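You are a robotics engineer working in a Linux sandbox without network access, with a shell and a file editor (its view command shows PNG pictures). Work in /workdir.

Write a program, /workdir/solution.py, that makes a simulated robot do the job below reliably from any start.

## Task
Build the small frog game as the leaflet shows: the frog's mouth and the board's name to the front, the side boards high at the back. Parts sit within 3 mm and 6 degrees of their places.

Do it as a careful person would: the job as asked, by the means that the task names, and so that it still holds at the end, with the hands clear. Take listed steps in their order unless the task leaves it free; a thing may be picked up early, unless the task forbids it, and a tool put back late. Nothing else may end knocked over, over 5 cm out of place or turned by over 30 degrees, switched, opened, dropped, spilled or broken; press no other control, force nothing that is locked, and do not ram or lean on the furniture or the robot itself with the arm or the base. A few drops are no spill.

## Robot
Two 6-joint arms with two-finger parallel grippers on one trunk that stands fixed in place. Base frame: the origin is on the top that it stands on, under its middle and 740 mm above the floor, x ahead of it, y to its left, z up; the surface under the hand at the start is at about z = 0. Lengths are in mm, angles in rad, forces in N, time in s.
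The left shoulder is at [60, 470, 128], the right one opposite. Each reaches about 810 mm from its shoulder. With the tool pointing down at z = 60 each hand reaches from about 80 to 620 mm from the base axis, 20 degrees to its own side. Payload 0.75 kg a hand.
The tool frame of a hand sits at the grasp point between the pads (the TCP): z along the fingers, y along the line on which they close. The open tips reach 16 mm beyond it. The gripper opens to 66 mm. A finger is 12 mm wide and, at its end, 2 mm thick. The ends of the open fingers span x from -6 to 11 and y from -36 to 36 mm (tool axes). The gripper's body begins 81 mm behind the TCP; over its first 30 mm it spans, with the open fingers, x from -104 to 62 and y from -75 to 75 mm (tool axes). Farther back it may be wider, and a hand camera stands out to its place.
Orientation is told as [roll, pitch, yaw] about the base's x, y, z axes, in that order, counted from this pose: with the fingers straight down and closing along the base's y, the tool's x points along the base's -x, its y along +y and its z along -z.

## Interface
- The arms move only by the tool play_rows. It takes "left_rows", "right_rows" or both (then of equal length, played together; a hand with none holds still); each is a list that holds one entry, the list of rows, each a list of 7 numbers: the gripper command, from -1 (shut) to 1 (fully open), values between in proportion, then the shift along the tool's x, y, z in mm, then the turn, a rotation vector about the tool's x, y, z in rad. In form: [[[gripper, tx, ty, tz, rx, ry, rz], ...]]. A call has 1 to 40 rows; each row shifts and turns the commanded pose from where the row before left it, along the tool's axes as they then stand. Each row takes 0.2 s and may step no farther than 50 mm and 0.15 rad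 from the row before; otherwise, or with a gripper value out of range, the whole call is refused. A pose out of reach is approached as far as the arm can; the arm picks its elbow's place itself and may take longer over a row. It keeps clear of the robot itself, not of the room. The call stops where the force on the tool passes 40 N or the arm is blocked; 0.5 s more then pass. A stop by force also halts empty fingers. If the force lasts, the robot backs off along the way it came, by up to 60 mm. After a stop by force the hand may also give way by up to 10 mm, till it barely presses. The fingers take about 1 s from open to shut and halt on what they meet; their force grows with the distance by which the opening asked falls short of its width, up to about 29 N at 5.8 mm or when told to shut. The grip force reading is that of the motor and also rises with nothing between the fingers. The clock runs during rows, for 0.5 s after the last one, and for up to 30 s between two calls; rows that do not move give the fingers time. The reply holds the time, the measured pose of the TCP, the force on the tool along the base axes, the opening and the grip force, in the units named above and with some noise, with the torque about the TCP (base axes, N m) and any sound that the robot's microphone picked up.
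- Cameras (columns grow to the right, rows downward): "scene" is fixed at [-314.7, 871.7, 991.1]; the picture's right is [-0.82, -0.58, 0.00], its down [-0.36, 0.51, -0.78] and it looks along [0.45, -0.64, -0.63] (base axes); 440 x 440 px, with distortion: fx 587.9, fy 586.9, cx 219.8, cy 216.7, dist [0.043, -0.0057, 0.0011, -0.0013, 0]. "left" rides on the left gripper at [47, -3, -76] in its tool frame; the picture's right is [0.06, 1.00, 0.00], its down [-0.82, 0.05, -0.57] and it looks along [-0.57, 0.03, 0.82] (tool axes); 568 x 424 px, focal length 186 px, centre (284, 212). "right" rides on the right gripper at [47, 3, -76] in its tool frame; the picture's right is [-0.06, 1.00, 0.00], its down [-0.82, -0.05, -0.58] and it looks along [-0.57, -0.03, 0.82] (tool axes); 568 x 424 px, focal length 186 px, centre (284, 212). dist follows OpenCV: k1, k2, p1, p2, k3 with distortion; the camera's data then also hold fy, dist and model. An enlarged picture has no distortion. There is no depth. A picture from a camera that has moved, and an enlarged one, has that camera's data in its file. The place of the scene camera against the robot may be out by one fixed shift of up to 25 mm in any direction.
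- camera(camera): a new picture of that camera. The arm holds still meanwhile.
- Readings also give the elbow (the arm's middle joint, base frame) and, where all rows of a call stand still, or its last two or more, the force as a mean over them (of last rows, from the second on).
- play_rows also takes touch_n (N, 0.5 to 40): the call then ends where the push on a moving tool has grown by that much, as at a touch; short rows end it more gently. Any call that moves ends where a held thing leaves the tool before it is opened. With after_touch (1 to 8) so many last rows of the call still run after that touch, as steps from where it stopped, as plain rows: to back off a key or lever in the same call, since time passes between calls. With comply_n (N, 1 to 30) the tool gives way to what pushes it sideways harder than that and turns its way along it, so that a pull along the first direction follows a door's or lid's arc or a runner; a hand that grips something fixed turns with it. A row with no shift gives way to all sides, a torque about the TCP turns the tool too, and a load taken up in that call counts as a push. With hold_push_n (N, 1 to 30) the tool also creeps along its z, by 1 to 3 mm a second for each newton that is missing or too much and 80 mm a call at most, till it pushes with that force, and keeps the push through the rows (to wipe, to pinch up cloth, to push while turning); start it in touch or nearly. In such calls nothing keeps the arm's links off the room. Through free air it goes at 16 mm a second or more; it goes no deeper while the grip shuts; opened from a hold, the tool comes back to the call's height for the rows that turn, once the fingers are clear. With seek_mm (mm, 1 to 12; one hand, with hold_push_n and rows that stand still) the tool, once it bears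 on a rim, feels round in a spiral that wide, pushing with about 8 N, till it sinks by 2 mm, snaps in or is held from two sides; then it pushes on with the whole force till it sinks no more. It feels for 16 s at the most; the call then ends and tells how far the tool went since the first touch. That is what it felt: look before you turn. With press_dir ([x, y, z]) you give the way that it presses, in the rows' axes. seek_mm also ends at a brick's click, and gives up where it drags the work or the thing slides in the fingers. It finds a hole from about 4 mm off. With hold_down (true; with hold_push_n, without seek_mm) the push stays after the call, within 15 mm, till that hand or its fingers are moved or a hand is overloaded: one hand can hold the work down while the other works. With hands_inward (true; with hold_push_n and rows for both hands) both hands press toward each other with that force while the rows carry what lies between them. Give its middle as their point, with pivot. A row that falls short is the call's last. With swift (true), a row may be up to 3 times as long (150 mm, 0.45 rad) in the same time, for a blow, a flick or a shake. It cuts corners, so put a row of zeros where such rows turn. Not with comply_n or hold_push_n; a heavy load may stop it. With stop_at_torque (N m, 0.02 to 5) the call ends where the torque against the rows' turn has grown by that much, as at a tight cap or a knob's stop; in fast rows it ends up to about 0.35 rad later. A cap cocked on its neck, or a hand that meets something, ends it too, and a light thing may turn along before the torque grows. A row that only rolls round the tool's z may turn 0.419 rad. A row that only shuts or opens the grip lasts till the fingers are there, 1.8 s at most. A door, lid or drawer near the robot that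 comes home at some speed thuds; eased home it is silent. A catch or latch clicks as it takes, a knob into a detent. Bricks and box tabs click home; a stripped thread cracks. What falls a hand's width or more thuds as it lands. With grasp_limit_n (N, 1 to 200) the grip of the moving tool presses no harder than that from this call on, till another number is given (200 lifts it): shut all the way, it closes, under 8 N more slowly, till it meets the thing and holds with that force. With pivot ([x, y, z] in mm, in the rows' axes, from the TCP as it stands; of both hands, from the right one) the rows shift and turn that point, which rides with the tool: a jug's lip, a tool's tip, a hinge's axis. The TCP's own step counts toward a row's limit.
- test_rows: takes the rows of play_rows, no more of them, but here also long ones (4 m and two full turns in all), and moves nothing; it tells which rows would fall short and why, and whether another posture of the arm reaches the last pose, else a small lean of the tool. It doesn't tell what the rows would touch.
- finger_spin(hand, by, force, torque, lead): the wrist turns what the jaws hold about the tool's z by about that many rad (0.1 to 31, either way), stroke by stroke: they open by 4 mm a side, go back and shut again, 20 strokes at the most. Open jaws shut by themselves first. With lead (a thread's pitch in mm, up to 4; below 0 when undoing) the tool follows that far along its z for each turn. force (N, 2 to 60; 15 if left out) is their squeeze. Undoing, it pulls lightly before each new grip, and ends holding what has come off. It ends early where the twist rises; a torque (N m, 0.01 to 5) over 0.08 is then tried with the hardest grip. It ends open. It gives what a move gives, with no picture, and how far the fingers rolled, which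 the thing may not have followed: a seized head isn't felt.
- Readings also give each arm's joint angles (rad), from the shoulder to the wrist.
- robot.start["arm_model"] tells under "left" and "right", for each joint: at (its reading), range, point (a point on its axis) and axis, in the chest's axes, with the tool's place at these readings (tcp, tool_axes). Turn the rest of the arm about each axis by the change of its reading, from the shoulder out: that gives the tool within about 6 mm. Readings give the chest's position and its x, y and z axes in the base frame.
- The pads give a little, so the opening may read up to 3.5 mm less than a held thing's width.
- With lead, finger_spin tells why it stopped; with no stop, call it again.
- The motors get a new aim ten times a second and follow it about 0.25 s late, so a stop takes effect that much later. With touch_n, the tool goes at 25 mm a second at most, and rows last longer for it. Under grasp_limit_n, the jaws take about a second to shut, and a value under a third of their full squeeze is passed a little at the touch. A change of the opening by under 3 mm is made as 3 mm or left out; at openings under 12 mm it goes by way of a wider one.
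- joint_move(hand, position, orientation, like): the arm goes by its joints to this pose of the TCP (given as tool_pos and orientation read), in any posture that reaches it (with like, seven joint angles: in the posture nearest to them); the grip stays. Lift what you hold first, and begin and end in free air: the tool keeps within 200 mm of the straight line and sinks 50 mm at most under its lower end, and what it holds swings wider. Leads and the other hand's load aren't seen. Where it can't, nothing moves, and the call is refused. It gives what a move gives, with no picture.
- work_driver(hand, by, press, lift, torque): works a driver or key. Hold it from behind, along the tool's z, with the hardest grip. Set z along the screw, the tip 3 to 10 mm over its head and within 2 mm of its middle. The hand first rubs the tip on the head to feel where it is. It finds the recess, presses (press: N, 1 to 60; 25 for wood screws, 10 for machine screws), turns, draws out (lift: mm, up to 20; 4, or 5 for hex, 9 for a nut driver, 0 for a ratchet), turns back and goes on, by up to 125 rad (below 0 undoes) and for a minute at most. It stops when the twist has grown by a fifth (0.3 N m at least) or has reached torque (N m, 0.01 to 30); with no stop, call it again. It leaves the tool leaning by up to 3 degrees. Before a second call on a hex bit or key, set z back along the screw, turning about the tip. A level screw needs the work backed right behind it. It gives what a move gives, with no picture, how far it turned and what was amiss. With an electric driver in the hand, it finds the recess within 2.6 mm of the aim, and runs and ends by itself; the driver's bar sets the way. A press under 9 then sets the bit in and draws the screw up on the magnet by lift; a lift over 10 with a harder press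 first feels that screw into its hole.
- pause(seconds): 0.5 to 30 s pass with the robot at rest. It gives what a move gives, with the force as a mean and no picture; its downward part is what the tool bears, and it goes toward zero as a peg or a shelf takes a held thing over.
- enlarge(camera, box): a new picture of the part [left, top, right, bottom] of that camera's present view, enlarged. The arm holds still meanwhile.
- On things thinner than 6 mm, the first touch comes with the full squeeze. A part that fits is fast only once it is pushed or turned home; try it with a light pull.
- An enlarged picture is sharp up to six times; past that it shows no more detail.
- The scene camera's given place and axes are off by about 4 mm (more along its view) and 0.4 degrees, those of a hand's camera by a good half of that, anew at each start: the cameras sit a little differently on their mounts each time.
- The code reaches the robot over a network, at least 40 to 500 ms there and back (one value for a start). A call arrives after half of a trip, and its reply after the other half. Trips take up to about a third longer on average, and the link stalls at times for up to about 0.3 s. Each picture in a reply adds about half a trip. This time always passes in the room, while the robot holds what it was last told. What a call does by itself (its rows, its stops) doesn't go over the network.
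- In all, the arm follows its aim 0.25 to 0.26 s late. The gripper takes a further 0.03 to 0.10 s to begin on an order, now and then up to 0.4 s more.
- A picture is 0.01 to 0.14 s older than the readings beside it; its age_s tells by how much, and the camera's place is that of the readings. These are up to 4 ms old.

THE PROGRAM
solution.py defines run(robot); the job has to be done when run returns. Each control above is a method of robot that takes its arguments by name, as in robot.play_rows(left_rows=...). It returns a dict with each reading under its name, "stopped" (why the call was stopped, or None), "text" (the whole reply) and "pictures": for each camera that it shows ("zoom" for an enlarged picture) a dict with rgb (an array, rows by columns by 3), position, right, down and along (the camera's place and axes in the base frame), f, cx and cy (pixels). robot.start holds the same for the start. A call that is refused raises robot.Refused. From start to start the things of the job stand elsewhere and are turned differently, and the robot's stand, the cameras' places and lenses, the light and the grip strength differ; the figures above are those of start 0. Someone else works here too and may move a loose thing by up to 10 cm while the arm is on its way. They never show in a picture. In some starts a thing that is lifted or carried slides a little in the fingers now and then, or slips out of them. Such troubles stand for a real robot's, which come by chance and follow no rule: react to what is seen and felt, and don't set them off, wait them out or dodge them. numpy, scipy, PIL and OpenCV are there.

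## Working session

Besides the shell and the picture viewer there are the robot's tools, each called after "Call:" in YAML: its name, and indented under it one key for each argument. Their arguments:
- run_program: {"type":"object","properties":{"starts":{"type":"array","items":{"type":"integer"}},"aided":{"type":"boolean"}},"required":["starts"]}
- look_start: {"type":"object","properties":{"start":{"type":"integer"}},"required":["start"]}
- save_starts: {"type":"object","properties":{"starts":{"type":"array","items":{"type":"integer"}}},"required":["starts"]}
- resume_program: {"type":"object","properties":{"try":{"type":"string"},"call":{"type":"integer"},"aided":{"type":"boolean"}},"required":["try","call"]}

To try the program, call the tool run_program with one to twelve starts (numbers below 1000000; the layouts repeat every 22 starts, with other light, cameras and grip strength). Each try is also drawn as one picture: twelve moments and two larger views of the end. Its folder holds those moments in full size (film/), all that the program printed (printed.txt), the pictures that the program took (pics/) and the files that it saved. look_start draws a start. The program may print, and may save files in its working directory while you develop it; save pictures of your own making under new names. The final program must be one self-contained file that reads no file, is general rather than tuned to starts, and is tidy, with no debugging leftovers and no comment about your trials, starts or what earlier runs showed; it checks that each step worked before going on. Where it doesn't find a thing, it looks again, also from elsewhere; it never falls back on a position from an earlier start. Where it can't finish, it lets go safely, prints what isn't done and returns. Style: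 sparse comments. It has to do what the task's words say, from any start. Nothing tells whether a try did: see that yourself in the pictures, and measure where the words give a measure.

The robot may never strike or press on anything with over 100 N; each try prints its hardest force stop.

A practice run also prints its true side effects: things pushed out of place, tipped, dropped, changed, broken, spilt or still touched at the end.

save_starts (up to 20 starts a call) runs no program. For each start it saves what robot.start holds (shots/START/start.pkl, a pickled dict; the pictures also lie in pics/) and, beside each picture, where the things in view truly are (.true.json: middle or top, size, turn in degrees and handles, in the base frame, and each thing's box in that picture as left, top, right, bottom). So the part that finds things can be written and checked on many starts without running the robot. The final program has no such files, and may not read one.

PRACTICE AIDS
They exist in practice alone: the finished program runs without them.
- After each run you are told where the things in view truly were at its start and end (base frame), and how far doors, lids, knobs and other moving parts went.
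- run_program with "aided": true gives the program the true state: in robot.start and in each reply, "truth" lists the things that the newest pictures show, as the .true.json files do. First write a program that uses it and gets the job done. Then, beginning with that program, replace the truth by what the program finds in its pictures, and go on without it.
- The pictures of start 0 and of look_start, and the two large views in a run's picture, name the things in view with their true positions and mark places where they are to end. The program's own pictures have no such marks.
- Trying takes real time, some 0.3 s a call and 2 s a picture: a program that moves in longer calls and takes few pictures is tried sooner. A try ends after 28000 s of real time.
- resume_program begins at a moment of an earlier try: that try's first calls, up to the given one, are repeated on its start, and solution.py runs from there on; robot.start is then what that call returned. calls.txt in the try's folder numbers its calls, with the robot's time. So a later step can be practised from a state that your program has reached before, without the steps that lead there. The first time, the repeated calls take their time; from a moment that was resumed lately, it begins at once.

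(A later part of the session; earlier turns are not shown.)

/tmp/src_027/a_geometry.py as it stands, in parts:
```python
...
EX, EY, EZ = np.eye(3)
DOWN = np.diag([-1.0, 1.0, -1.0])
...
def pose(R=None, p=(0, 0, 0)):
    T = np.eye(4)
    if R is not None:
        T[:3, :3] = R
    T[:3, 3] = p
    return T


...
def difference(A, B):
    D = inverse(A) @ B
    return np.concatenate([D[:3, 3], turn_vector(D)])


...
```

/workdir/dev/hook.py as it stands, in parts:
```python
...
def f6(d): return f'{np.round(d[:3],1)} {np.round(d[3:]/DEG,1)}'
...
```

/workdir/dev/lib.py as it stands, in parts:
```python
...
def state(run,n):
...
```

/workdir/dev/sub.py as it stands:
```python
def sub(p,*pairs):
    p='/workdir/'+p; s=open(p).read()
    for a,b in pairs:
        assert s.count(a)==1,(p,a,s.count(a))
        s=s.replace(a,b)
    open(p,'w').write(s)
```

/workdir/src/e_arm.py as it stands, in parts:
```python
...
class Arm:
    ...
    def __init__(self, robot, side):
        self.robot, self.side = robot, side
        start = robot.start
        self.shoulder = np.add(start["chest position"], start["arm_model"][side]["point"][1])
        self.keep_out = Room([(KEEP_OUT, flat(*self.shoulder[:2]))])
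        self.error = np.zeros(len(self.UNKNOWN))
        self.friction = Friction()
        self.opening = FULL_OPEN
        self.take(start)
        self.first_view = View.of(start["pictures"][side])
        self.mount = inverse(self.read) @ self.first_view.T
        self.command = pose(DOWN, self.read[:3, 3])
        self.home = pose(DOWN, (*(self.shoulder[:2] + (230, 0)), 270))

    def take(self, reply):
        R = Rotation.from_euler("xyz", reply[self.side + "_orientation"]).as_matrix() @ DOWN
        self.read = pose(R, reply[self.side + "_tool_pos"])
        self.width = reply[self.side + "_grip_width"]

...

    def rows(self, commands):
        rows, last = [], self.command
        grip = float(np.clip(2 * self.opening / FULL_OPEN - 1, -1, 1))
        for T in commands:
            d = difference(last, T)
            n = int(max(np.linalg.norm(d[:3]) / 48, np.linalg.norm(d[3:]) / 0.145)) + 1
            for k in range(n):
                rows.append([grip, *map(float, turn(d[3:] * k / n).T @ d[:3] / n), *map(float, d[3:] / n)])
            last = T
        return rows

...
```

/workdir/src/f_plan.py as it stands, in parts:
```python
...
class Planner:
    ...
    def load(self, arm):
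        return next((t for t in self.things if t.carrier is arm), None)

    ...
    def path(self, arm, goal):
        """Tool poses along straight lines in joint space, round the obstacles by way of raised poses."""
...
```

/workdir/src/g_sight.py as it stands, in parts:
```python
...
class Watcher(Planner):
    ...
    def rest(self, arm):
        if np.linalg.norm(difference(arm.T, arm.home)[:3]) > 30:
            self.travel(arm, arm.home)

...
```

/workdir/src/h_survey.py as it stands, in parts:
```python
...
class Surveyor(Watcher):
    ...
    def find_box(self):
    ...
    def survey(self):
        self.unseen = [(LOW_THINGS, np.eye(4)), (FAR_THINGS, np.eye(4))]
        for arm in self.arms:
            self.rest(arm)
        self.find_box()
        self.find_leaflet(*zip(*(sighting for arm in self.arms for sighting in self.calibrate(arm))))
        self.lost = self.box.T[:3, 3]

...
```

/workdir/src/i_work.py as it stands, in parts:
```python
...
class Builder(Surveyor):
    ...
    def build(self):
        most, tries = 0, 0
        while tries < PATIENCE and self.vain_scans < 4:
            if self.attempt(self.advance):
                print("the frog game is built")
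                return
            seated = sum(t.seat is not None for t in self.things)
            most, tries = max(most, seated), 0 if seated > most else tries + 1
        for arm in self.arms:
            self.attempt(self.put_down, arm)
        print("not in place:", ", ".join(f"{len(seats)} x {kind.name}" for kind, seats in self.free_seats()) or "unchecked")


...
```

```bash
cd /workdir && cat src/b_shapes.py src/c_models.py
```

```text
# ------------------------------------------------------------------ shapes

class Shape:
    """A body made of convex solids, with sample points on its edges and on the rims of its holes.
    A pale one shows only by its outline, and is lighter and less green than what is round it."""

    def __init__(self, solids, holes=(), spacing=2.0, pale=False):
        self.solids, self.pale = [np.array(s, float) for s in solids], pale
        self.corners = np.vstack(self.solids)
        hulls = [ConvexHull(s) for s in self.solids]
        planes = [np.unique(np.round(h.equations, 5), axis=0) for h in hulls]
        self.planes = np.vstack(planes)
        self.first = np.cumsum([0] + [len(p) for p in planes[:-1]])
        rows = []
        for hull in hulls:
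            for i, neighbours in enumerate(hull.neighbors):
                for k, j in enumerate(neighbours):
                    n1, n2 = hull.equations[[i, j], :3]
                    if i < j and n1 @ n2 < 0.9999:
                        a, b = hull.points[np.delete(hull.simplices[i], k)]
                        rows += self._along(a, b, n1, n2, spacing)
        rows = np.array(rows)
        P, n1, n2 = rows[:, :3], rows[:, 6:9], rows[:, 9:12]
        rows = list(rows[(self.distance(P + 0.3 * n1 - 0.05 * n2) > 0) & (self.distance(P + 0.3 * n2 - 0.05 * n1) > 0)])
        count = len(rows)
        for x, y, z, r, depth in holes:
            rim = ring(x, y, z, r, 24)
            for a, b in zip(rim, np.roll(rim, -1, axis=0)):
                wall = unit([x, y, z] - (a + b) / 2)
                rows += self._along(a, b, wall, EZ, spacing / 2)
                rows += self._along(a - depth * EZ, b - depth * EZ, wall, -EZ, spacing / 2, depth, 2 * r)
        rows = np.array(rows)
        self.P, self.tangent, self.n1, self.n2 = (rows[:, k:k + 3] for k in (0, 3, 6, 9))
        self.depth, self.bore = rows[:, 12], rows[:, 13]
        self.sharp = (np.arange(len(rows)) < count) & (np.sum(self.n1 * self.n2, axis=1) < 0.75) & (not pale)
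        self.middle = (self.corners.min(0) + self.corners.max(0)) / 2
        self.radius = np.linalg.norm(self.corners - self.middle, axis=1).max()
        self.skin = np.vstack([self.corners, self.P])

    @staticmethod
    def _along(a, b, n1, n2, spacing, depth=0, bore=1):
        n = max(1, round(np.linalg.norm((b - a) / spacing)))
        return [[*(a + (b - a) * (i + 0.5) / n), *unit(b - a), *n1, *n2, depth, bore] for i in range(n)]

    def distance(self, points):
        """A lower bound of the points' distance; negative inside."""
        d = points @ self.planes[:, :3].T + self.planes[:, 3]
        return np.maximum.reduceat(d, self.first, axis=1).min(axis=1)

    def hides(self, points, eye, margin=-0.15):
        start = (points @ self.planes[:, :3].T + self.planes[:, 3] - margin).astype(np.float32)
        rate = (self.planes[:, :3] @ eye + self.planes[:, 3] - margin).astype(np.float32) - start
        t = -start / np.where(np.abs(rate) < 1e-6, 1e-6, rate)
        enter = np.maximum.reduceat(np.where(rate <= -1e-6, t, 0), self.first, axis=1)
        leave = np.minimum.reduceat(np.where(rate > -1e-6, t, 1), self.first, axis=1)
        return (np.maximum(enter, 0) < np.minimum(leave, 1)).any(axis=1)


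class Room:
    """The table and a set of obstacles, each a shape with its pose."""

    def __init__(self, items):
        self.items = [(shape, inverse(T), apply(T, shape.skin)) for shape, T in items]
        self.low = np.array([skin.min(0) for _, _, skin in self.items])
        self.high = np.array([skin.max(0) for _, _, skin in self.items])

    def distance(self, points):
        return np.min([shape.distance(apply(into, points)) for shape, into, _ in self.items], axis=0)

    def clearance(self, shape, T, least=30.0, table=True):
        points, back = apply(T, shape.skin), inverse(T)
        low, high = points.min(0), points.max(0)
        least = min(least, low[2]) if table else least
        near = max(least, 0)
        for i in np.flatnonzero(((self.low < high + near) & (self.high > low - near)).all(axis=1)):
            other, into, skin = self.items[i]
            least = min(least, other.distance(apply(into, points)).min(), shape.distance(apply(back, skin)).min())
        return least


def block(xs, ys, zs):
    return np.array(list(itertools.product(xs, ys, zs)), float)


def ring(x, y, z, r, n=16):
    a = np.arange(n) * 2 * np.pi / n
    return np.stack([x + r * np.cos(a), y + r * np.sin(a), np.full(n, z)], axis=1)


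def drum(x, y, zs, r, n=8):
    return np.vstack([ring(x, y, z, r, n) for z in zs])


def slab(outline, half):
    """An outline in x and z, drawn out along y."""
    return np.array([(x, y, z) for x, z in outline for y in (-half, half)], float)


def egg(centre, radii, pitch=0.0):
    ball = np.vstack([ring(0, 0, np.sin(a), np.cos(a), 16) for a in np.linspace(-1.2, 1.2, 7)] + [EZ, -EZ])
    return apply(pose(turn(EX * pitch), centre), ball * radii)


def around(solids, count):
    return [apply(flat(0, 0, 0, 2 * np.pi * k / count), s) for k in range(count) for s in solids]


# ------------------------------------------------------------------- parts
# Each part's origin is the middle of its underside; the box's is the middle of its top, its front toward -y.

BOX_TOP = 70.0
HOLES = [(s * 92, y) for s in (1, -1) for y in (75, 15, -60)] + [(0, 80), (0, -65)]
CORNERS = [(sx * 143, sy * 118) for sy in (1, -1) for sx in (1, -1)]
PINS = [(s * x, y) for s in (1, -1) for x, y in ((31, 12), (39, -65), (66, -60), (118, -60))]
FINGER_MIDDLE = 2.5
# A tint weighs a pixel's lightness, redness and yellowness; the two figures are where it begins and is full.
GREEN, RED = ((0, -1, 0), 0.13, 0.3), ((0, 1, 0), 0.28, 0.48)
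YELLOW, BLACK = ((0, 0.5, 1), 0.15, 0.4), ((-1, 0, -1), 0.3, 0.7)


class Grasp:
    """The tool's pose T in a part's frame, the part's width there and the opening to come with."""

    def __init__(self, T, width, opening, cost=0.0, firm=True):
        self.T, self.width, self.opening, self.cost, self.firm = T, width, opening, cost, firm


def pinch(place, width, opening, cost=0.0, tip=0.0, firm=True, tilts=(0, 15, -15, 28, -28, 40, -40)):
    """The grasps that close along the y of place, with the point of the pads that is tip mm past the TCP on it.
    One that isn't firm will only do for moving a part to where it can be taken better."""
    return [Grasp(place @ flat(0, 0, 0, flip) @ pose(turn(EY * tilt * DEG) @ DOWN) @ flat(-FINGER_MIDDLE, 0, -tip),
                  width, opening, cost + (tilt / 30) ** 2, firm) for flip in (0, np.pi) for tilt in tilts]


class Kind:
    """shape is fitted to pictures, bulk is kept clear of; depth is how far above its seat the part engages,
    play marks the shifts and turns that its seat leaves free, and twists are the grasps to set it straight with.
    sides are the directions in which it may come to lie, and handles the places and widths to take it by then."""

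    def __init__(self, name, shape, bulk=None, tint=None, turns=1, depth=0.0, holds=(), play=(0,) * 6, twists=(),
                 sides=(), handles=()):
        self.name, self.shape, self.tint, self.turns, self.depth, self.play = name, shape, tint, turns, depth, np.array(play)
        self.rests, self.handles = [np.eye(4)] + [self.laid(unit(np.array(side))) for side in sides], handles
        self.bulk = Shape(shape.solids if bulk is None else bulk, spacing=9)
        self.ends = np.array([(x, 0, 0) for x in (shape.corners[:, 0].min(), shape.corners[:, 0].max())])
        palm = Room([(PALM, np.eye(4))])
        self.grasps = [g for hold in holds for g in hold if palm.clearance(self.bulk, inverse(g.T), table=False) > 6]
        self.twists = twists or self.grasps

    def laid(self, direction, short=0.0):
        """Its pose on the floor when tipped till this direction points down, or till it's that short of it."""
        axis = unit(np.cross(direction, -EZ) + 1e-6 * EX)
        T = pivoted(np.eye(4), turn(axis * max(np.arccos(-direction[2]) - short, 0)), self.shape.middle)
        return shifted(T, -apply(T, self.shape.corners)[:, 2].min() * EZ)

    def rescues(self, T):
        """The grasps for a part that lies at T; they cost by how far they leave it from upright."""
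        floor, grasps = apply(T, self.shape.corners)[:, 2].min(), []
        for place, width in self.handles:
            middle, line = (T @ place)[:3, 3], (T @ place)[:3, 1]
            x = unit(np.cross(line, EZ))
            level = pose(np.column_stack([x, line, np.cross(x, line)]), middle)
            for g in pinch(level, width, min(width + 22, 66), tip=8, tilts=(0, 20, -20, 36, -36, 44, -44, 50, -50)):
                gripper = hand(g.opening)
                lift = max(floor + 3.5 - apply(g.T, gripper.corners)[:, 2].min(), 0)
                tool = inverse(T) @ shifted(g.T, lift * EZ)
                if abs(line[2]) < 0.5 and lift < 8 and Room([(gripper, tool)]).clearance(self.shape, np.eye(4), 1, False) > 0:
                    grasps.append(Grasp(tool, width, g.opening, 20 * lean_of(self.laid(tool[:3, 2], SET_TILT)), False))
        return grasps


SET_TILT = 42 * DEG
PALM_SOLIDS = [block((-34, 34), (-75, 75), (-77, -112)), block((-34, 34), (-34, 34), (-112, -230)),
               block((-114, -34), (-28, 28), (-96, -146)), block((34, 64), (-12, 12), (-80, -95))]
PALM = Shape(PALM_SOLIDS, spacing=14)
LINK = Shape([block((-32, 32), (-32, 32), (-25, 310))], spacing=25)
FOOT = Shape([drum(0, 0, (0, 22), 102), drum(0, 0, (22, 80), 70), drum(0, 0, (80, 175), 55)], spacing=20)
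KEEP_OUT = Shape([drum(0, 0, (0, 84), 114, 24)], spacing=12)
POLE = Shape([drum(0, 0, (0, 38), 52), drum(0, 0, (38, 80), 37),
              np.vstack([ring(0, 0, 70, 21, 8), ring(-175, 0, 570, 21, 8)])], spacing=20)
BEYOND = Shape([block((150, 1200), (580, 1200), (0, 900))], spacing=2000)


@functools.cache
def hand(width, camera=True):
    finger = np.vstack([block((-4, 10), (0, 2.5), (16,)), block((-29, 27), (2, 25), (-60, -77))])
    knuckle = np.vstack([block((0, 22), (2, 20), (-40,)), block((0, 33), (2, 25), (-52, -70))])
    return Shape([(s + (0, width / 2, 0)) * (1, side, 1) for s in (finger, knuckle) for side in (1, -1)]
                 + PALM_SOLIDS[:3 + camera], spacing=12)


def make_box():
    tenon = np.vstack([block((-4.8, 4.8), (-4.8, 4.8), (0, 16)), block((-3.8, 3.8), (-3.8, 3.8), (18,))])
    tenons = [tenon + (x, y, 0) for x, y in CORNERS]
    top = Shape([block((-160.1, 160.1), (-135.1, 135.1), (-10, 0))] + tenons,
                [(x, y, 0, 16.7, 10) for x, y in HOLES], spacing=5, pale=True)
    pins = [drum(x, y, (0, 8), 3, 4) for x, y in PINS]
    return Kind("box", top, [block((-160, 160), (-135, 135), (-BOX_TOP, 0))] + tenons + pins)


def make_frog():
    plate = block((-39, 39), (-24, 24), (0, 5.8))
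    tongue = drum(0, 0, (34, 34.2), 1, 20) * (15.5, 13.9, 1) + (0, -16.8, 0)
    solids = [plate, egg((0, 2, 23.7), (20.1, 25.2, 17.2), -0.49), tongue,
              egg((0, -17.9, 30), (18.4, 16, 5)), egg((0, -8.8, 47), (19.1, 18.8, 6.4), -0.73)]
    for s in (1, -1):
        solids += [egg((s * 11, -6.8, 55.1), (5, 5, 5)), egg((s * 18.1, 10.8, 14.6), (6.5, 13.9, 10.3), -0.32)]
    body = np.vstack([block((-24, 24), (-22, 26), (6, 24)), block((-19, 19), (-34,), (30,)),
                      block((-17, 17), (-25, 0), (61,))])
    return Kind("frog", Shape(solids, [(s * 31, 0, 5.8, 3.6, 5.8) for s in (1, -1)]), [plate, body], GREEN,
                depth=11.5, holds=[pinch(flat(0, -11, 17, np.pi / 2), 38, 66, tip=12)],
                sides=[(0, 77, 64), (0, -95, -31), (91, 0, 42), (-91, 0, 42), (46, -83, 31), (-46, -83, 31)],
                handles=[(flat(0, -6, 28, np.pi / 2), 38), (flat(31, 0, 3), 48), (flat(-31, 0, 3), 48)])


def make_stand():
    plate = block((-46, 46), (-23, 23), (0, 5.8))
    upright = [block((25.1, 30.9), (-10.9, 10.9), (5, 29.4))]
    for s in (1, -1):
        upright.append(np.vstack([block((25.1, 30.9), (s * 3.75, s * 10.9), (29.4, 38.2)),
                                  block((25.1, 30.9), (s * 7, s * 10.9), (42.7,))]))
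    holes = [(0, 0, 5.8, 17.1, 5.8), (39, 0, 5.8, 3.6, 5.8), (-39, 0, 5.8, 3.6, 5.8)]
    holds = [pinch(flat(x, 0, z, np.pi / 2), 6, 30, cost) for x in (28, -28) for z, cost in ((28, 0), (36, 2))]
    holds += [pinch(flat(x, 0, 24), 22, 46, 4, tip=9, firm=False) for x in (28, -28)]
    return Kind("mill stand", Shape([plate] + around(upright, 2), holes),
                [plate] + around([block((25, 31), (-11, 11), (5, 43))], 2), BLACK, turns=2, depth=11.5, holds=holds,
                sides=[(0, 95, 31), (93, 0, 38), (0, 0, 1)],
                handles=[(flat(x, 0, 24, np.pi / 2), 6) for x in (28, -28)] + [(flat(x, 0, 3), 46) for x in (0, 30, -30)])


def make_wheel():
    axle = drum(0, 0, (-35.7, 35.7), 2.9, 14)[:, [2, 0, 1]] + (0, 0, 15)
    paddles = block((-22.9, 22.9), (-19.9, 19.9), (-1.1, 1.1))
    shape = Shape([axle] + [apply(pose(turn(EX * s * np.pi / 4), (0, 0, 15)), paddles) for s in (1, -1)])
    holds = [pinch(flat(0, 0, 22), 30, 52)]
    holds += [pinch(pose(turn(EX * a), (0, 0, 15)) @ flat(0, 0, 13), 2.2, 22, 4, tip=9, firm=False) for a in (0.785, -0.785)]
    return Kind("paddle wheel", shape, [block((-23, 23), (-15, 15), (0, 30)), block((-36, 36), (-3, 3), (12, 18))],
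                YELLOW, turns=2, depth=25, holds=holds, play=(1, 0, 0, 1, 0, 0), twists=pinch(flat(0, 0, 11), 30, 42))


def make_bridge():
    a = np.linspace(0, np.pi, 13)
    arch = [slab([(r * np.cos(t), 18 + r * np.sin(t)) for t in a[i:i + 2] for r in (17.6, 20.5)], 9) for i in range(12)]
    leg = [block((17.6, 20.5), (-9, 9), (0, 18)), block((17.6, 33), (-9, 9), (0, 5.8))]
    shape = Shape(arch + around(leg, 2), [(s * 26, 0, 5.8, 3.6, 5.8) for s in (1, -1)])
    hoop = slab([(s * x, z) for s in (1, -1) for x, z in ((20.5, 0), (20.5, 27), (9, 38.5))], 9)
    holds = [pinch(flat(0, 0, 28), 18, 42), pinch(flat(0, 0, 36), 18, 42, 2),
             pinch(flat(0, 0, 18, np.pi / 2), 41, 56, 4, tip=11, firm=False)]
    holds += [pinch(flat(x, 0, 23), 18, 32, 4, tip=9, firm=False) for x in (18, -18)]
    return Kind("bridge", shape, [block((-33, 33), (-9, 9), (0, 6)), hoop], BLACK, turns=2, depth=11.5, holds=holds,
                sides=[(0, 1, 0), (83, 0, 56)],
                handles=[(flat(0, 0, 19, np.pi / 2), 41)] + [(flat(x, 0, 19, a), width) for x in (19, -19)
                                                             for a, width in ((0, 18), (np.pi / 2, 3))])


def make_post():
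    pillar = np.vstack([block((3.7, 13), (3.7, 13), (20, 66)), block((5.7, 13), (5.7, 13), (70,))])
    core = np.vstack([block((-8, 8), (-8, 8), (20, 66)), block((-6, 6), (-6, 6), (70,))])
    foot = [block((5.5, 8), (-8, 8), (0, 20)), block((5.5, 13), (3.7, 13), (0, 20)), block((3.7, 13), (5.5, 13), (0, 20))]
    holds = [pinch(flat(0, 0, 0, a) @ flat(x, 0, z), 26, 50, cost) for a in (0, np.pi / 2)
             for x, z, cost in ((0, 44, 0), (0, 56, 1.5), (15, 70, 25), (-15, 70, 25))]
    return Kind("post", Shape(around([pillar, *foot], 4) + [core]), [block((-13, 13), (-13, 13), (0, 70))], YELLOW,
                turns=4, depth=18, holds=holds, play=(0, 0, 0, 0, 0, 1), sides=[(1, 0, 0), (0, 0, 1)],
                handles=[(flat(0, 0, z, a), 26) for z in (44, 20) for a in (0, np.pi / 2)])


def make_board(name, tint, top, balance, coarse=1):
    xs, zs = np.transpose(top)
    foot = [(xs[0], 0), (xs[-1], 0)]
    holds = [pinch(flat(balance + d, 0, np.interp(balance + d, xs, zs) - deep), 6, 30, (d / 45) ** 2 + cost)
             for d in (0, 30, -30, 55, -55, 80, -80) for deep, cost in ((23, 0), (12, 2))]
    return Kind(name, Shape([slab(foot + top, 2.9)], spacing=np.array([4, 4, 1.6])), [slab(foot + top[::coarse], 3)], tint,
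                depth=70, holds=holds, sides=[(0, 16, -99), (0, -16, -99), (0, 1, 0), (0, -1, 0)])


BOX, FROG, STAND, WHEEL, BRIDGE, POST = make_box(), make_frog(), make_stand(), make_wheel(), make_bridge(), make_post()
NAME = make_board("name board", GREEN, [(134 * u, 108 - 41.5 * u * u) for u in np.linspace(-1, 1, 25)], 0, coarse=4)
SIDE = make_board("side board", RED, [(-109, 35.5), (80, 67.7), (109, 67.7)], 12)
BOARDS = (NAME, SIDE)
MARKS = Shape([drum(x, y, (-1, 0), 20) for x, y in HOLES] + [drum(x, y, (0, 20), 9) for x, y in CORNERS], spacing=40)
HOLDER = Kind("board holder", Shape([block((-60, 60), (-62, 62), (0, 20))], spacing=4))
LEAFLET = Kind("leaflet", Shape([np.array([(x, y, z) for x in (-210, 210)
                                           for y, z in ((-96, 0), (38, 265), (96, 0))])], spacing=12))

# The leaflet's steps, each with its seats in the box's frame.
STEPS = [(FROG, [flat(0, 12)]), (STAND, [flat(0, -65)]), (WHEEL, [flat(0, -65, 17.3)]),
         (BRIDGE, [flat(x, -60) for x in (92, -92)]), (POST, [flat(x, y) for x, y in CORNERS]),
         (NAME, [flat(0, 118)]), (SIDE, [flat(x, 0, 0, np.pi / 2) for x in (143, -143)])]
```

```bash
cd /workdir && cat src/d_vision.py; cat dev/lib.py dev/resume.py dev/seg.sh dev/check.py dev/sub.py
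```

```text
# ------------------------------------------------------------------ vision

PAD = 28
TONES = np.float32([[1 / 3, 2, 0.75], [1 / 3, -2, 0.75], [1 / 3, 0, -1.5]])
HUES = np.float32([[1 / 3, 1, 0], [1 / 3, -1, 1], [1 / 3, 0, -1]])


class View:
    """A picture with its focal length, its centre and its camera's pose T; with a tint, only its edges count."""

    def __init__(self, rgb, f, centre, T, tint=None):
        self.rgb, self.f, self.centre, self.T, self.tint = rgb, f, centre, T, tint
        self.size = np.array(rgb.shape[1::-1])
        self.soft = cv2.GaussianBlur(rgb.astype(np.float32), (0, 0), 0.7) + 14
        self.tones = np.log(self.soft) @ TONES
        self.gate = np.ones(rgb.shape[:2], np.float32) if tint is None else cv2.dilate(self.likeness(tint), np.ones((5, 5)))
        self.maps = {}

    @staticmethod
    def of(picture):
        axes = np.array([picture["right"], picture["down"], picture["along"]]).T
        return View(np.asarray(picture["rgb"]), picture["f"], np.array([picture["cx"], picture["cy"]]) - 0.5,
                    pose(turn(turn_vector(axes)), picture["position"]))

    def hues(self):
        """Lightness and yellowness against the surroundings, and redness against grey wood."""
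        hues = np.log(self.soft) @ HUES
        small = np.clip((cv2.resize(hues, (71, 53), interpolation=cv2.INTER_AREA) + (-2, 0, 1)) * 64, 0, 255)
        ground = cv2.resize(cv2.medianBlur(small.astype(np.uint8), 19), tuple(self.size)) / 64 - (-2, 0, 1)
        return (hues - ground * (1, 0, 1) - (0, 0.17, 0)).astype(np.float32)

    def likeness(self, tint):
        weights, low, high = tint
        return np.clip((self.hues @ np.float32(weights) - low) / (high - low), 0, 1)

    def fill(self, kind, T, others):
        """How much of what shows of the part at T has its tint."""
        inside = self.silhouette(kind.shape, T) > 0
        pixels = np.argwhere(inside)[::7, ::-1]
        depth = apply(inverse(self.T) @ T, kind.shape.middle)[2] - min(kind.shape.radius, 30)
        u, v = pixels[self.sees(self.T[:3, 3] + self.rays(pixels) * depth, others)].T
        return self.likeness(kind.tint)[v, u].sum() / (len(u) + 1)

    def of_kind(self, kind):
        if kind in BOARDS and kind not in self.maps:
            self.maps[kind] = View(self.rgb, self.f, self.centre, self.T, kind.tint)
        return self.maps.get(kind, self)

    def coarse(self, point, grain):
        """The picture shrunk till a pixel is about that many mm wide at the point."""
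        n = int(np.clip(grain * self.f / np.linalg.norm(point - self.T[:3, 3]), 1, 4))
        w, h = self.size // n
        rgb = cv2.resize(self.rgb[:h * n, :w * n], (w, h), interpolation=cv2.INTER_AREA)
        return self if n == 1 else View(rgb, self.f / n, (self.centre + 0.5) / n - 0.5, self.T, self.tint)

    def project(self, points):
        P = apply(inverse(self.T), points)
        z = np.maximum(P[..., 2:], 1e-3)
        return P[..., :2] / z * self.f + self.centre

    def rays(self, pixels):
        xy = (np.asarray(pixels, float) - self.centre) / self.f
        return np.concatenate([xy, np.ones_like(xy[..., :1])], axis=-1) @ self.T[:3, :3].T

    def onto(self, pixels, z):
        d = self.rays(pixels)
        return self.T[:3, 3] + d * (z - self.T[2, 3]) / np.minimum(d[..., 2:], -1e-3)

    def inside(self, pixels, border=2):
        return ((pixels > border) & (pixels < self.size - 1 - border)).all(axis=-1)

    def sees(self, points, others, border=2):
        ok = self.inside(self.project(points), border)
        for shape, T, margin in others:
            back, index = inverse(T), np.flatnonzero(ok)
            if len(index):
                ok[index] = ~shape.hides(apply(back, points[index]), apply(back, self.T[:3, 3]), margin)
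        return ok

    def edge_maps(self, cell):
        """Edge strength in eight directions, on a grid of that many pixels."""
        if cell not in self.maps:
            small = cv2.resize(self.tones, None, fx=1 / cell, fy=1 / cell, interpolation=cv2.INTER_AREA)
            gx, gy = (cv2.Sobel(small, cv2.CV_32F, *d) / 4 for d in ((1, 0), (0, 1)))
            across = [np.linalg.norm(gx * np.cos(a) + gy * np.sin(a), axis=2) for a in np.arange(8) * np.pi / 8]
            clear = [np.maximum(across[k] - across[k - 4], 0) for k in range(8)]
            gate = cv2.resize(self.gate, None, fx=1 / cell, fy=1 / cell, interpolation=cv2.INTER_AREA)
            self.maps[cell] = [np.pad(cv2.GaussianBlur(gate * c / (c + 0.15), (0, 0), 0.8), PAD) for c in clear]
        return self.maps[cell]

    def silhouette(self, shape, T):
        mask = np.zeros(self.size[::-1], np.uint8)
        for solid in shape.solids:
            if apply(inverse(self.T) @ T, solid)[:, 2].min() > 1:
                uv = np.clip(self.project(apply(T, solid)), -20000, 20000)
                cv2.fillConvexPoly(mask, cv2.convexHull(np.round(uv * 8).astype(np.int32)), 1, shift=3)
        return mask


def sample(image, pixels):
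    uv = np.ascontiguousarray(pixels, np.float32)
    return cv2.remap(image, uv[..., 0], uv[..., 1], cv2.INTER_LINEAR, borderMode=cv2.BORDER_REPLICATE)


def visible_edges(view, shape, T, others=()):
    """Indices of the edge samples in plain sight. others: (shape, pose, margin) of what may hide them."""
    eye = apply(inverse(T), view.T[:3, 3])
    sight = unit(eye - shape.P)
    f1, f2 = np.sum(sight * shape.n1, axis=1), np.sum(sight * shape.n2, axis=1)
    ok = (-f1 * f2 > shape.depth / shape.bore * (1 - f2 ** 2)) | (shape.sharp & (np.minimum(f1, f2) > 0.1))
    ok &= view.inside(view.project(apply(T, shape.P))) & (np.abs(np.sum(sight * shape.tangent, axis=1)) < 0.97)
    index = np.flatnonzero(ok)
    P = shape.P + sight * (shape.depth / np.maximum(np.abs(f2), 0.05))[:, None]
    for other, where, margin in [(shape, T, -0.15), *others]:
        if len(index):
            local = inverse(where) @ T
            index = index[~other.hides(apply(local, P[index]), apply(local, eye), margin)]
    return index


def edge_frames(view, shape, T, index):
    P = shape.P[index]
    uv = view.project(apply(T, P))
    along = unit(view.project(apply(T, P + 0.1 * shape.tangent[index])) - uv)
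    normal = along[:, ::-1] * [1, -1]
    outward = view.project(apply(T, P + 0.1 * (shape.n1[index] + shape.n2[index]))) - uv
    return uv, along, np.where(np.sum(normal * outward, axis=1, keepdims=True) < 0, -normal, normal)


def edge_profiles(view, uv, along, normal, reach, pale):
    """The colour change across each edge and its scatter along it, at offsets of -reach to reach pixels."""
    line = uv[:, None] + normal[:, None] * np.arange(-reach - 1, reach + 2)[None, :, None]
    rgb = np.array([sample(view.soft, line + along[:, None] * s) for s in (-2.4, -1.2, 0, 1.2, 2.4)])
    change = ((rgb[:, :, 2:] - rgb[:, :, :-2]) / rgb.mean(axis=(0, 2), keepdims=True)) @ TONES
    strength = np.linalg.norm(change.mean(axis=0), axis=2) * sample(view.gate, line[:, 1:-1])
    if pale:
        strength *= np.clip(2 - 10 * change.mean(axis=0) @ (1, 1, 0), 0, 1)
    return strength, np.sqrt(change.var(axis=0).sum(axis=2))


def find_edges(view, uv, along, normal, reach, pale=False):
    strength, scatter = edge_profiles(view, uv, along, normal, reach + 1, pale)
    mid, low, high = strength[:, 1:-1], strength[:, :-2], strength[:, 2:]
    grain = np.median(scatter, axis=1, keepdims=True)
    clear = np.maximum(mid - 0.02 - grain - 0.5 * scatter[:, 1:-1], 0)
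    offsets = np.arange(-reach, reach + 1)
    merit = np.where((mid >= low) & (mid > high), clear / (clear + 0.2), 0) * np.exp(-0.7 * (offsets / reach) ** 2)
    rows, best = np.arange(len(uv)), merit.argmax(axis=1)
    a, b, c = low[rows, best], mid[rows, best], high[rows, best]
    offset = offsets[best] + np.clip(0.5 * (a - c) / np.minimum(a - 2 * b + c, -1e-6), -0.5, 0.5)
    return offset, np.where(merit[rows, best] > 0, np.minimum(clear[rows, best] / 0.1, 1), 0)


class Fit:
    """A pose, the share of the visible edge samples that were found there, their count and the covariance."""

    def __init__(self, T, share=0.0, count=0, cov=None):
        self.T, self.share, self.count, self.cov = T, share, count, cov
        self.merit = share * count ** 0.3


def refine(views, shape, T, doubt, others, reaches, prior):
    """Moves the shape till its edges lie on those of the pictures; doubt is the prior's covariance."""
    weight = np.linalg.inv(doubt)
    for reach in reaches:
        found = []
        for view, hiding in zip(views, others):
            index = visible_edges(view, shape, T, hiding)
            if len(index):
                uv, along, normal = edge_frames(view, shape, T, index)
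                offset, trust = find_edges(view, uv, along, normal, reach, shape.pale)
                found.append((view, shape.P[index], normal, uv + normal * offset[:, None], trust))
        if not found:
            return Fit(T)
        for scale in reach * np.array([0.6, 0.4, 0.3, 0.25]):
            H, g, good, count = weight.copy(), weight @ difference(T, prior), 0, 0
            for view, P, normal, goal, trust in found:
                C = inverse(view.T) @ T
                Q = apply(C, P)
                xy = Q[:, :2] / Q[:, 2:]
                error = np.sum((goal - view.centre - xy * view.f) * normal, axis=1)
                pull = np.column_stack([normal, -np.sum(normal * xy, axis=1)]) * view.f / Q[:, 2:] @ C[:3, :3]
                J = np.hstack([pull, np.cross(P, pull)])
                w = trust / (1 + (error / scale) ** 2 / 2) ** 2 / (2 * scale) ** 2
                H += J.T @ (J * w[:, None])
                g += J.T @ (w * error)
                good += np.sum(np.minimum(2 * trust, 1) * (np.abs(error) < 1.2))
                count += len(P)
            T = T @ step(np.linalg.solve(H, g))
    return Fit(T, good / count, count, np.linalg.inv(H))


def best_shifts(view, shape, T, others, reach, keep=3):
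    """The shifts in the picture, of up to reach pixels, that lay most of the shape's edges on edges."""
    index = visible_edges(view, shape, T, others)
    if len(index) < 10:
        return []
    index = index[::1 + len(index) // 200]
    uv, _, normal = edge_frames(view, shape, T, index)
    cell = max(1, round(reach / 16))
    maps = view.edge_maps(cell)
    n = int(np.ceil(reach / cell))
    turns = np.round(np.arctan2(normal[:, 1], normal[:, 0]) / np.pi * 8).astype(int) % 8
    score = np.zeros((2 * n + 1, 2 * n + 1), np.float32)
    for (u, v), k in zip(np.round((uv + 0.5) / cell - 0.5).astype(int) + PAD, turns):
        score += maps[k][v - n:v + n + 1, u - n:u + n + 1]
    peaks = np.argwhere(score >= cv2.dilate(score, np.ones((5, 5))))
    peaks = sorted(peaks, key=lambda p: -score[tuple(p)])[:keep]
    return [(score[tuple(p)] / (len(uv) + 15), uv.mean(axis=0), (p[::-1] - n) * cell) for p in peaks]


def search(views, shape, guesses, doubt, others, reach, keep=4, grain=0.7):
    """Tries each guess at shifts of up to reach mm in the first view, and refines the best, coarsely at first."""
    middle = apply(guesses[0], shape.middle)
    rough = [view.coarse(middle, grain) for view in views]
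    eye, trials = rough[0].T[:3, 3], []
    pixels = max(3, reach * rough[0].f / np.linalg.norm(middle - eye))
    for T in guesses:
        for score, uv, shift in best_shifts(rough[0], shape, T, others[0], pixels):
            R = turn(np.cross(unit(rough[0].rays(uv)), unit(rough[0].rays(uv + shift))))
            trials.append((score, pose(R, eye - R @ eye) @ T, T))
    trials.sort(key=lambda t: -t[0])
    fits = [(refine(rough, shape, T, doubt, others, (6, 4, 3, 2), prior), prior) for _, T, prior in trials[:keep]]
    fits.sort(key=lambda f: -f[0].merit)
    fits = [refine(views, shape, fit.T, doubt, others, (3, 2, 2), prior) for fit, prior in fits[:1 + keep // 3]]
    return max(fits, key=lambda f: f.merit, default=Fit(guesses[0]))
import glob,pickle,sys,json,time
for _f in sorted(glob.glob('/workdir/src/[a-x]_*.py')): exec(compile(open(_f).read(),_f,'exec'))
sys.path.insert(0,'/workdir/dev')
from sheet import sheet
np.set_printoptions(precision=2,suppress=True,linewidth=200)
KINDS={k.name:k for k in (BOX,FROG,STAND,WHEEL,BRIDGE,POST,NAME,SIDE,HOLDER,LEAFLET)}
def draw(view,items,others=(),s=2,gamma=1.):
    im=cv2.resize(view.rgb,None,fx=s,fy=s,interpolation=cv2.INTER_CUBIC)
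    if gamma!=1: im=(255*(im/255.)**gamma).astype(np.uint8)
    for shape,T in items:
        i=visible_edges(view,shape,T,others)
        if not len(i): continue
        uv,al,n=edge_frames(view,shape,T,i); off,tr=find_edges(view,uv,al,n,2,shape.pale)
        for p,o,t in zip(uv,off,tr):
            cv2.circle(im,tuple(np.round(((p+.5)*s-.5)*8).astype(int)),8,(0,255,255) if abs(o)<1.2 and t>.2 else (255,0,255),-1,cv2.LINE_AA,3)
    return im
def crop(view,shape,T,im,s=2,pad=15):
    uv=np.clip(view.project(apply(T,shape.corners)),0,view.size); a=np.maximum(uv.min(0)-pad,0); b=np.minimum(uv.max(0)+pad,view.size)
    a,b=(a*s).astype(int),(b*s).astype(int); return im[a[1]:b[1],a[0]:b[0]]
def outline(im,view,shape,T,s=2,col=(255,255,0)):
    m=cv2.resize(view.silhouette(shape,T),None,fx=s,fy=s,interpolation=cv2.INTER_NEAREST)
    cv2.drawContours(im,cv2.findContours(m,cv2.RETR_LIST,cv2.CHAIN_APPROX_NONE)[0],-1,col,1)
from scipy.spatial import cKDTree
def fitdims(build,P,free,data,rounds=5,reach=3,verbose=True,sig=[30,30,30,.2,.2,.2],ps=3.):
    """data: list of [views,T,others]"""
    for it in range(rounds):
        S=build(P); key=lambda s:np.hstack([s.P,s.n1+s.n2,np.abs(s.tangent)]); D=[]
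        for k in free:
            S2=build({**P,k:P[k]+.01}); d,j=cKDTree(key(S2)).query(key(S)); D.append(np.where(d[:,None]<.1,(S2.P[j]-S.P)/.01,0))
        D=np.array(D); H=np.eye(len(free))/ps**2; g=np.zeros(len(free)); sh=[]
        for d in data:
            f=refine(d[0],S,d[1],spread(*sig),[d[2]]*len(d[0]),(reach,2),d[1]); d[1]=T=f.T; sh.append(f.share)
            Hh=np.zeros((6+len(free),)*2); Hh[:6,:6]=np.diag(1/np.array(sig)**2); gg=np.zeros(6+len(free))
            for v in d[0]:
                i=visible_edges(v,S,T,d[2])
                if not len(i): continue
                uv,al,n=edge_frames(v,S,T,i); e,tr=find_edges(v,uv,al,n,reach); C=inverse(v.T)@T; Q=apply(C,S.P[i]); xy=Q[:,:2]/Q[:,2:]
                pull=np.column_stack([n,-np.sum(n*xy,1)])*v.f/Q[:,2:]@C[:3,:3]
                J=np.hstack([pull,np.cross(S.P[i],pull),np.einsum('knj,nj->nk',D[:,i],pull)]); w=tr/(1+(e/(reach*.4))**2/2)**2
                Hh+=J.T@(J*w[:,None]); gg+=J.T@(w*e)
            K=Hh[6:,:6]@np.linalg.inv(Hh[:6,:6]); H+=Hh[6:,6:]-K@Hh[:6,6:]; g+=gg[6:]-K@gg[:6]
        dx=np.linalg.solve(H,g)
        for k,x in zip(free,dx): P[k]+=float(np.clip(x,-1.5,1.5))
    sd=np.sqrt(np.diag(np.linalg.inv(H)))
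    if verbose: print('share',np.round(np.percentile(sh,[0,50,100]),2),' '.join(f'{k}={P[k]:.2f}({s:.2f})' for k,s in zip(free,sd)))
    return build(P)
ALL=pickle.load(open('/workdir/dev/truth.pkl','rb'))
exec(open('/workdir/dev/truth.py').read())
def fitto(i,w,h): k=min(w/i.shape[1],h/i.shape[0]); return cv2.resize(i,None,fx=k,fy=k,interpolation=cv2.INTER_AREA)
def fitsheet(data,S,name='a.png',cols=3,size=500,gamma=.7):
    sheet([fitto(crop(d[0][0],S,d[1],draw(d[0][0],[(S,d[1])],d[2],gamma=gamma)),size,size*.75) for d in data],name,cols)
class FakeRobot:
    def __init__(s,n): s.start=pickle.load(open(f'/workdir/shots/{n}/start.pkl','rb'))
def runlog(run):
    L=pickle.load(open(sorted(glob.glob(f'/workdir/runs/{run}*/log.pkl'),key=len)[0],'rb'))
    return L
_SH={}
def unpack(e):
    v=View(cv2.imdecode(e['png'],1),e['f'],e['centre'],e['T'])
    oth=[]
    for solids,T,m in e['others']:
        key=np.vstack(solids).round(2).tobytes()
        if key not in _SH: _SH[key]=Shape(solids,spacing=30)
        oth.append((_SH[key],T,m))
    return v,oth
def entry(e):
    vs=[unpack(x) for x in e['views']]
    return [v for v,_ in vs],KINDS.get(e['kind']),[o for _,o in vs]
def show(run,ids,name='a.png',cols=2,s=1.3,gamma=.75,cropped=False):
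    L=runlog(run); ims=[]
    for i in ids:
        vs,k,oths=entry(L[i])
        for v,oth in zip(vs,oths):
            im=draw(v,[(k.shape,L[i]['fit'])] if k else [],oth,s=s,gamma=gamma)
            if cropped: im=fitto(crop(v,k.shape,L[i]['fit'],im,s=s,pad=25),500,400)
            im=np.ascontiguousarray(im); cv2.putText(im,f"{i} {L[i]['share']:.2f}",(4,16),0,.55,(255,255,255),2); ims.append(im)
    sheet(ims,name,cols)
def state(run,n):
    d=pickle.loads(pickle.load(open(sorted(glob.glob(f'/workdir/runs/{run}*/states.pkl'),key=len)[0],'rb'))[n])
    class R: start=d['start']; Refused=ValueError
    for p in R.start['pictures'].values(): p['rgb']=np.zeros((424,568,3),np.uint8)
    W=Builder(R); W.box.place,W.box.cov=d['place'],d['cov']; vars(W).update(d['extra']); W.things=[]
    SEATS=[s for _,ss in STEPS for s in ss]
    for a,s in zip(W.arms,d['arms']):
        a.friction.state,a.friction.cov=s.pop('fs'),s.pop('fc'); vars(a).update(s)
    for name,local,who,seat,width in d['things']:
        t=Thing(KINDS[name]); t.local=local; t.grasp=Grasp(**width) if isinstance(width,dict) else Grasp(None,width,width+12) if width else None
        t.carrier=None if who is None else W.box if who=='box' else W.arms[who]; t.seat=None if seat is None else SEATS[seat]; W.things.append(t)
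    return W
def tilt(T): return round(np.arccos(-T[2,2])/DEG)
import sys,pickle,glob,zlib,base64
S=pickle.load(open(sorted(glob.glob(f'/workdir/runs/{sys.argv[1]}*/states.pkl'),key=len)[0],'rb'))
if len(sys.argv)<3: print(sorted(S)); sys.exit()
n=int(sys.argv[2])
open('/workdir/dev/_state.py','w').write(f"\nimport zlib,base64\nRESUME=({n},zlib.decompress(base64.b64decode({base64.b64encode(zlib.compress(S[n]))!r})))\n")
#!/bin/bash
# seg.sh RUN FROM TO : log lines between these calls
awk -v a=$2 -v b=$3 '{n=substr($1,2,length($1)-2)+0} n>=a && n<=b' /workdir/runs/$1/log.txt | sed -E 's/ +/ /g; s/\[ /[/g; s/ \]/]/g' | cut -c1-${4:-170}
"""check.py RUN... : deviations of the true end poses (END line of aided logs), or of pasted 'truly, at the end' lines on stdin."""
import sys,re,glob,numpy as np
S={'frog':[(0,7,100,0,360)],'stand':[(0,-65,92,0,180)],'wheel':[(0,-65,103,0,180)],'bridge':[(x,-60,89,0,180) for x in (92,-92)],
   'post':[(x,y,105,0,90) for x in (143,-143) for y in (118,-118)],'name':[(0,118,124,0,360)],'side':[(x,0,104,90,360) for x in (143,-143)]}
def check(ts):
    b=next(t for t in ts if 'game box' in t[0]); a=np.radians(b[2]); R=np.array([[np.cos(a),np.sin(a)],[-np.sin(a),np.cos(a)]]); out=[]; n=0
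    for name,c,yaw,tilt in ts:
        k=next((k for k in S if (' '+k) in name and 'game' not in name and 'holder' not in name),None)
        if not k: continue
        n+=1; p=np.r_[R@(np.array(c[:2])-b[1][:2]),c[2]]; s=min(S[k],key=lambda s:np.linalg.norm(p-s[:3]))
        d=np.linalg.norm(p-s[:3]); dy=(yaw-b[2]-s[3]+s[4]/2)%s[4]-s[4]/2
        out.append((k,d,dy,tilt))
    worst=max(out,key=lambda o:o[1]); wy=max(out,key=lambda o:abs(o[2])); wt=max(out,key=lambda o:o[3])
    return f'{n} parts; worst shift {worst[0]} {worst[1]:.1f}; yaw {wy[0]} {wy[2]:.0f}; tilt {wt[0]} {wt[3]} | '+' '.join(f'{k[:2]}{d:.1f}' for k,d,_,_ in out)
if sys.argv[1:]:
    for r in sorted(f for a in sys.argv[1:] for f in glob.glob(f'/workdir/runs/{a}*/log.txt')):
        l=[x for x in open(r) if ' END ' in x][0]; print(r.split('/')[-2],check(eval(l.split(' END ')[1])))
else:
    for l in sys.stdin:
        ts=[(n.strip(),eval(c),float(y),0) for n,c,y in re.findall(r'([a-z ]+) middle (\[.*?\]), turned (-?[\d.]+)',l)]
        if ts: print(check(ts))
def sub(p,*pairs):
    p='/workdir/'+p; s=open(p).read()
    for a,b in pairs:
        assert s.count(a)==1,(p,a,s.count(a))
        s=s.replace(a,b)
    open(p,'w').write(s)
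```

```bash
cd /workdir && ls runs | tail -30; grep -c "fell short" runs/036*/log.txt; for f in runs/036*/log.txt; do echo $f; grep -m4 " travel" $f | cut -c1-150; done | head -40; python - <<'E'
import pickle
s=pickle.load(open('shots/0/start.pkl','rb')); print([k for k in s])
E
```

```text
027_start14
027_start15
027_start16
027_start17
027_start19
027_start2
027_start3
027_start4
027_start5
027_start8
028_start0
029_start0
030_start4
031_start0
032_start17
033_start17
034_start3
035_start3
036_start22
036_start26
036_start27
036_start28
036_start29
036_start31
036_start32
036_start33
036_start34
036_start35
036_start37
036_start40
runs/036_start22/log.txt:0
runs/036_start26/log.txt:0
runs/036_start27/log.txt:1
runs/036_start28/log.txt:0
runs/036_start29/log.txt:1
runs/036_start31/log.txt:0
runs/036_start32/log.txt:0
runs/036_start33/log.txt:1
runs/036_start34/log.txt:0
runs/036_start35/log.txt:1
runs/036_start37/log.txt:1
runs/036_start40/log.txt:1
runs/036_start22/log.txt
[1]  travel left [289.8 470.  270. ] off [-2.6  3.3 -4.3] [0.4 0.2 0.2]
[2]  travel right [ 289.8 -470.   270. ] off [ 0.2 -1.3 -0.6] [-0.   0.1  0.1]
[3]  travel left [234.8  58.6 343.8] off [ 8.4 -5.1  4. ] [-0.9  0.7  0.6]
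[6]  travel left [247.8  90.2 244.3] off [3.8 1.7 0.2] [ 0.2 -0.4 -0.5]
runs/036_start26/log.txt
[1]  travel left [290.1 470.  270. ] off [-1.6  0.  -1.7] [-0.   0.3  0.1]
[2]  travel right [ 290.1 -470.   270. ] off [-1.8 -0.2 -0.7] [-0.1  0.4 -0.1]
[3]  travel left [233.2  56.7 344.1] off [ 2.5 -2.1  7.9] [-1.4  0.6  0.4]
[6]  travel left [282.2  44.3 244.4] off [ 0.7  1.4 -0.9] [ 0.4 -0.3 -0.7]
runs/036_start27/log.txt
[1]  travel left [290.1 470.1 270. ] off [-1.1  1.2 -0.6] [-0.   0.3  0.1]
[2]  travel right [ 290.1 -469.9  270. ] off [-0.   0.6 -1. ] [-0.1  0.3  0.3]
[3]  travel left [233.7  56.  344.5] off [ 7.  -0.8  7.4] [-1.1  0.8  0.8]
[6]  travel left [311.4  31.9 240.1] off [0.7 2.  1.4] [-0.3  0.  -0.4]
runs/036_start28/log.txt
[1]  travel left [290. 470. 270.] off [-4.3  0.6 -5.5] [0.2 0.5 0.2]
[2]  travel right [ 290. -470.  270.] off [-2.2  1.5 -2.1] [ 0.1  0.3 -0.1]
[3]  travel left [234.9  57.5 344. ] off [3.8 0.6 3. ] [-1.1  0.6  0.5]
[6]  travel left [282.5  41.4 239.6] off [ 0.8 -0.3 -0.1] [ 0.1 -0.5 -1. ]
runs/036_start29/log.txt
[1]  travel left [289.9 470.  270. ] off [-3.8 -0.5 -5.1] [0.1 0.1 0.3]
[2]  travel right [ 289.9 -470.   270. ] off [-1.9  0.5 -1.2] [-0.1  0.2 -0.1]
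[3]  travel left [232.9  57.2 344. ] off [2.2 1.1 5.7] [-1.5  0.7  0.7]
[6]  travel left [372.9  81.6 239.7] off [0.3 4.2 1.1] [-0.3  0.1 -1.6]
runs/036_start31/log.txt
[1]  travel left [290.  469.9 270. ] off [-1.3  0.9 -3.5] [0.1 0.4 0.4]
[2]  travel right [ 290.  -470.1  270. ] off [ 2.2 -1.4 -1.3] [ 0.1  0.3 -0.1]
[3]  travel left [235.2  57.4 344.2] off [ 3.3 -3.1  3. ] [-1.   0.6  0.3]
[6]  travel left [339.   28.3 243.2] off [ 2.7  3.7 -1. ] [ 0.2 -0.4 -0.4]
runs/036_start32/log.txt
[1]  travel left [290. 470. 270.] off [-1.7 -0.5 -3.9] [ 0.1  0.3 -0. ]
[2]  travel right [ 290. -470.  270.] off [-1.9  0.8 -3.1] [0.1 0.2 0.1]
[3]  travel left [233.2  59.  343.5] off [-1.1 -2.   6.8] [-1.3  0.6  0.5]
[6]  travel left [288.   43.2 242.5] off [ 2.1 -0.1 -2.7] [ 0.3 -0.6  0.4]
runs/036_start33/log.txt
[1]  travel left [289.9 470.1 270. ] off [-4.8  1.3 -5.6] [0.2 0.1 0.3]
[2]  travel right [ 289.9 -469.9  270. ] off [-2.2 -0.2 -2.9] [-0.   0.2  0.1]
[3]  travel left [232.7  57.5 343.8] off [ 5.5 -0.1  5.1] [-1.4  0.7  0.6]
[6]  travel left [315.1  45.3 242.3] off [-0.4  2.4 -0. ] [ 0.4 -0.6 -0.2]
['stopped', 'text', 'time', 'left_tool_pos', 'left_orientation', 'left_wrist_force', 'left_torque', 'left_grip_width', 'left_finger_force', 'left_joint angles', 'left_elbow', 'right_tool_pos', 'right_orientation', 'right_wrist_force', 'right_torque', 'right_grip_width', 'right_finger_force', 'right_joint angles', 'right_elbow', 'chest position', 'chest axes', 'pictures', 'arm_model']
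```

```bash
cd /workdir && python - <<'E'
import sys; sys.path.insert(0,'dev')
from sub import sub
sub('src/e_arm.py',
("""        self.command = pose(DOWN, self.read[:3, 3])
""","""        self.command = None
"""),
("""    def rows(self, commands):
""","""    def wake(self):
        \"\"\"Makes the commanded pose a known one, as rows count from it.\"\"\"
        position = self.read[:3, 3] + 20 * EZ
        self.take(self.robot.joint_move(hand=self.side, position=position.tolist(), orientation=[0.0] * 3,
                                        like=list(self.robot.start[self.side + "_joint angles"])))
        self.command = pose(DOWN, position)

    def rows(self, commands):
"""))
sub('src/h_survey.py',
("""        for arm in self.arms:
            self.rest(arm)
        self.find_box()
""","""        for arm in self.arms:
            self.rest(arm)
        self.find_box()
"""))
sub('src/i_work.py',
("""        most, tries = 0, 0
""","""        most, tries = 0, 0
        for arm in self.arms:
            arm.wake()
"""))
E
cat > dev/x_wake.py <<'E'

def main(W):
    for arm in W.arms:
        before = arm.read
        r = arm.robot.robot
        arm.wake()
        print(arm.side, 'after wake off', f6(difference(arm.command, arm.read)))
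    W.survey()
    for a in W.arms: print(a.side, np.round(a.friction.state.T * 1e3, 1).tolist())
E
dev/build.sh dev dev/x_wake.py; for s in 27 29 33 35; do tail -n 6 runs/036_start$s/log.txt | cut -c1-200 | grep -v END; done
```

```text
dev 2079 lines
[469]  travel left [290.1 470.1 270. ] off [ -4.1   2.8 -10.8] [-0.2 -1.3  0.1]
[469] left [   11.     6.    -3.   -18.    48.   -10. -2603.  -194.  4299.     1.    -2.    -1.   281.  -906. -1027.    -1.     0.    -1.    -1.     0.     0.     0.     0.     0.     0.] [[  1.1  -8.
 [  3.2  11.    8.3   2.    1.9   5. ]]
[469] right [   4.    2.    3.    4.   13.  -20. -476.   24. 2355.    3.   -1.   -0. -211.  766. -690.   -1.   -4.   -0.    0.    0.    0.    0.    0.    0.    0.] [[ 8.1  5.1 -3.5 -1.6 -3.7  8.9]
 [ 5.3  9.4  8.6  2.   2.1  4.8]]
[550]  travel left [289.9 470.  270. ] off [ -6.3   4.1 -10.1] [-0.3 -1.3 -0.1]
[550] left [   -7.     3.     1.    14.    18.    46.    79. -2139.  -814.    -2.    -0.     0.   -56.  -831.   493.     2.     1.    -2.    -0.     0.     0.     0.     0.     0.     0.] [[-13.8 -18.
 [  4.8  10.4   8.    2.3   1.8   6.1]]
[550] right [    0.    -3.     6.    -7.    15.    60.    60. -1498. -4789.    -5.    -1.    -0.    78.   799.  1168.     1.     4.    -1.     1.     0.     0.     0.     0.     0.     0.] [[ 14.4  10
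 [  5.   10.6   6.2   1.7   2.2   5.2]]
[544]  travel left [289.9 470.1 270. ] off [-1.9  1.  -2.2] [ 0.2 -1.   0.4]
[544] left [   -2.     3.    -5.   -17.   -25.     5. -1864. -1470. -1729.    -0.    -4.    -2.  -141.   766. -1397.    -3.     2.    -3.    -1.     0.     0.     0.     0.     0.     0.] [[ -6.7 -16.
 [  4.3  10.7   7.7   2.3   1.7   5.6]]
[544] right [   -3.     2.    -7.    -6.    -3.    13. -2193.  -338.  1654.    -2.    -0.     1.   189.  -567.   -35.     0.     7.    -2.    -1.     0.     0.     0.     0.     0.     0.] [[ -6.  -18
 [  5.4   9.7   7.9   2.5   1.8   5.4]]
[586]  travel left [290. 470. 270.] off [-2.7  3.3 -7.4] [ 1.4 -0.7  0.1]
[586] left [  10.   -2.   -0.  -56.   -5.   -9. -745. -818.  200.    1.    0.    0.  366.  132. -830.   -0.    0.    0.   -1.    0.    0.    0.    0.    0.    0.] [[-33.3  10.5   3.1  17.4 -11.1 -34.9
 [  3.9  11.5   7.7   2.2   1.7   3.5]]
[586] right [  20.   -1.    4.  -83.   10.  -27.  804. 1051. 2617.   -6.    4.    2. -177.  -20. -698.   -2.   -2.    0.    0.    0.    0.    0.    0.    0.    0.] [[ 10.3  -8.8  15.9  -2.3 -20.    9.
 [  5.3  11.8   6.6   2.4   1.8   4.1]]
```

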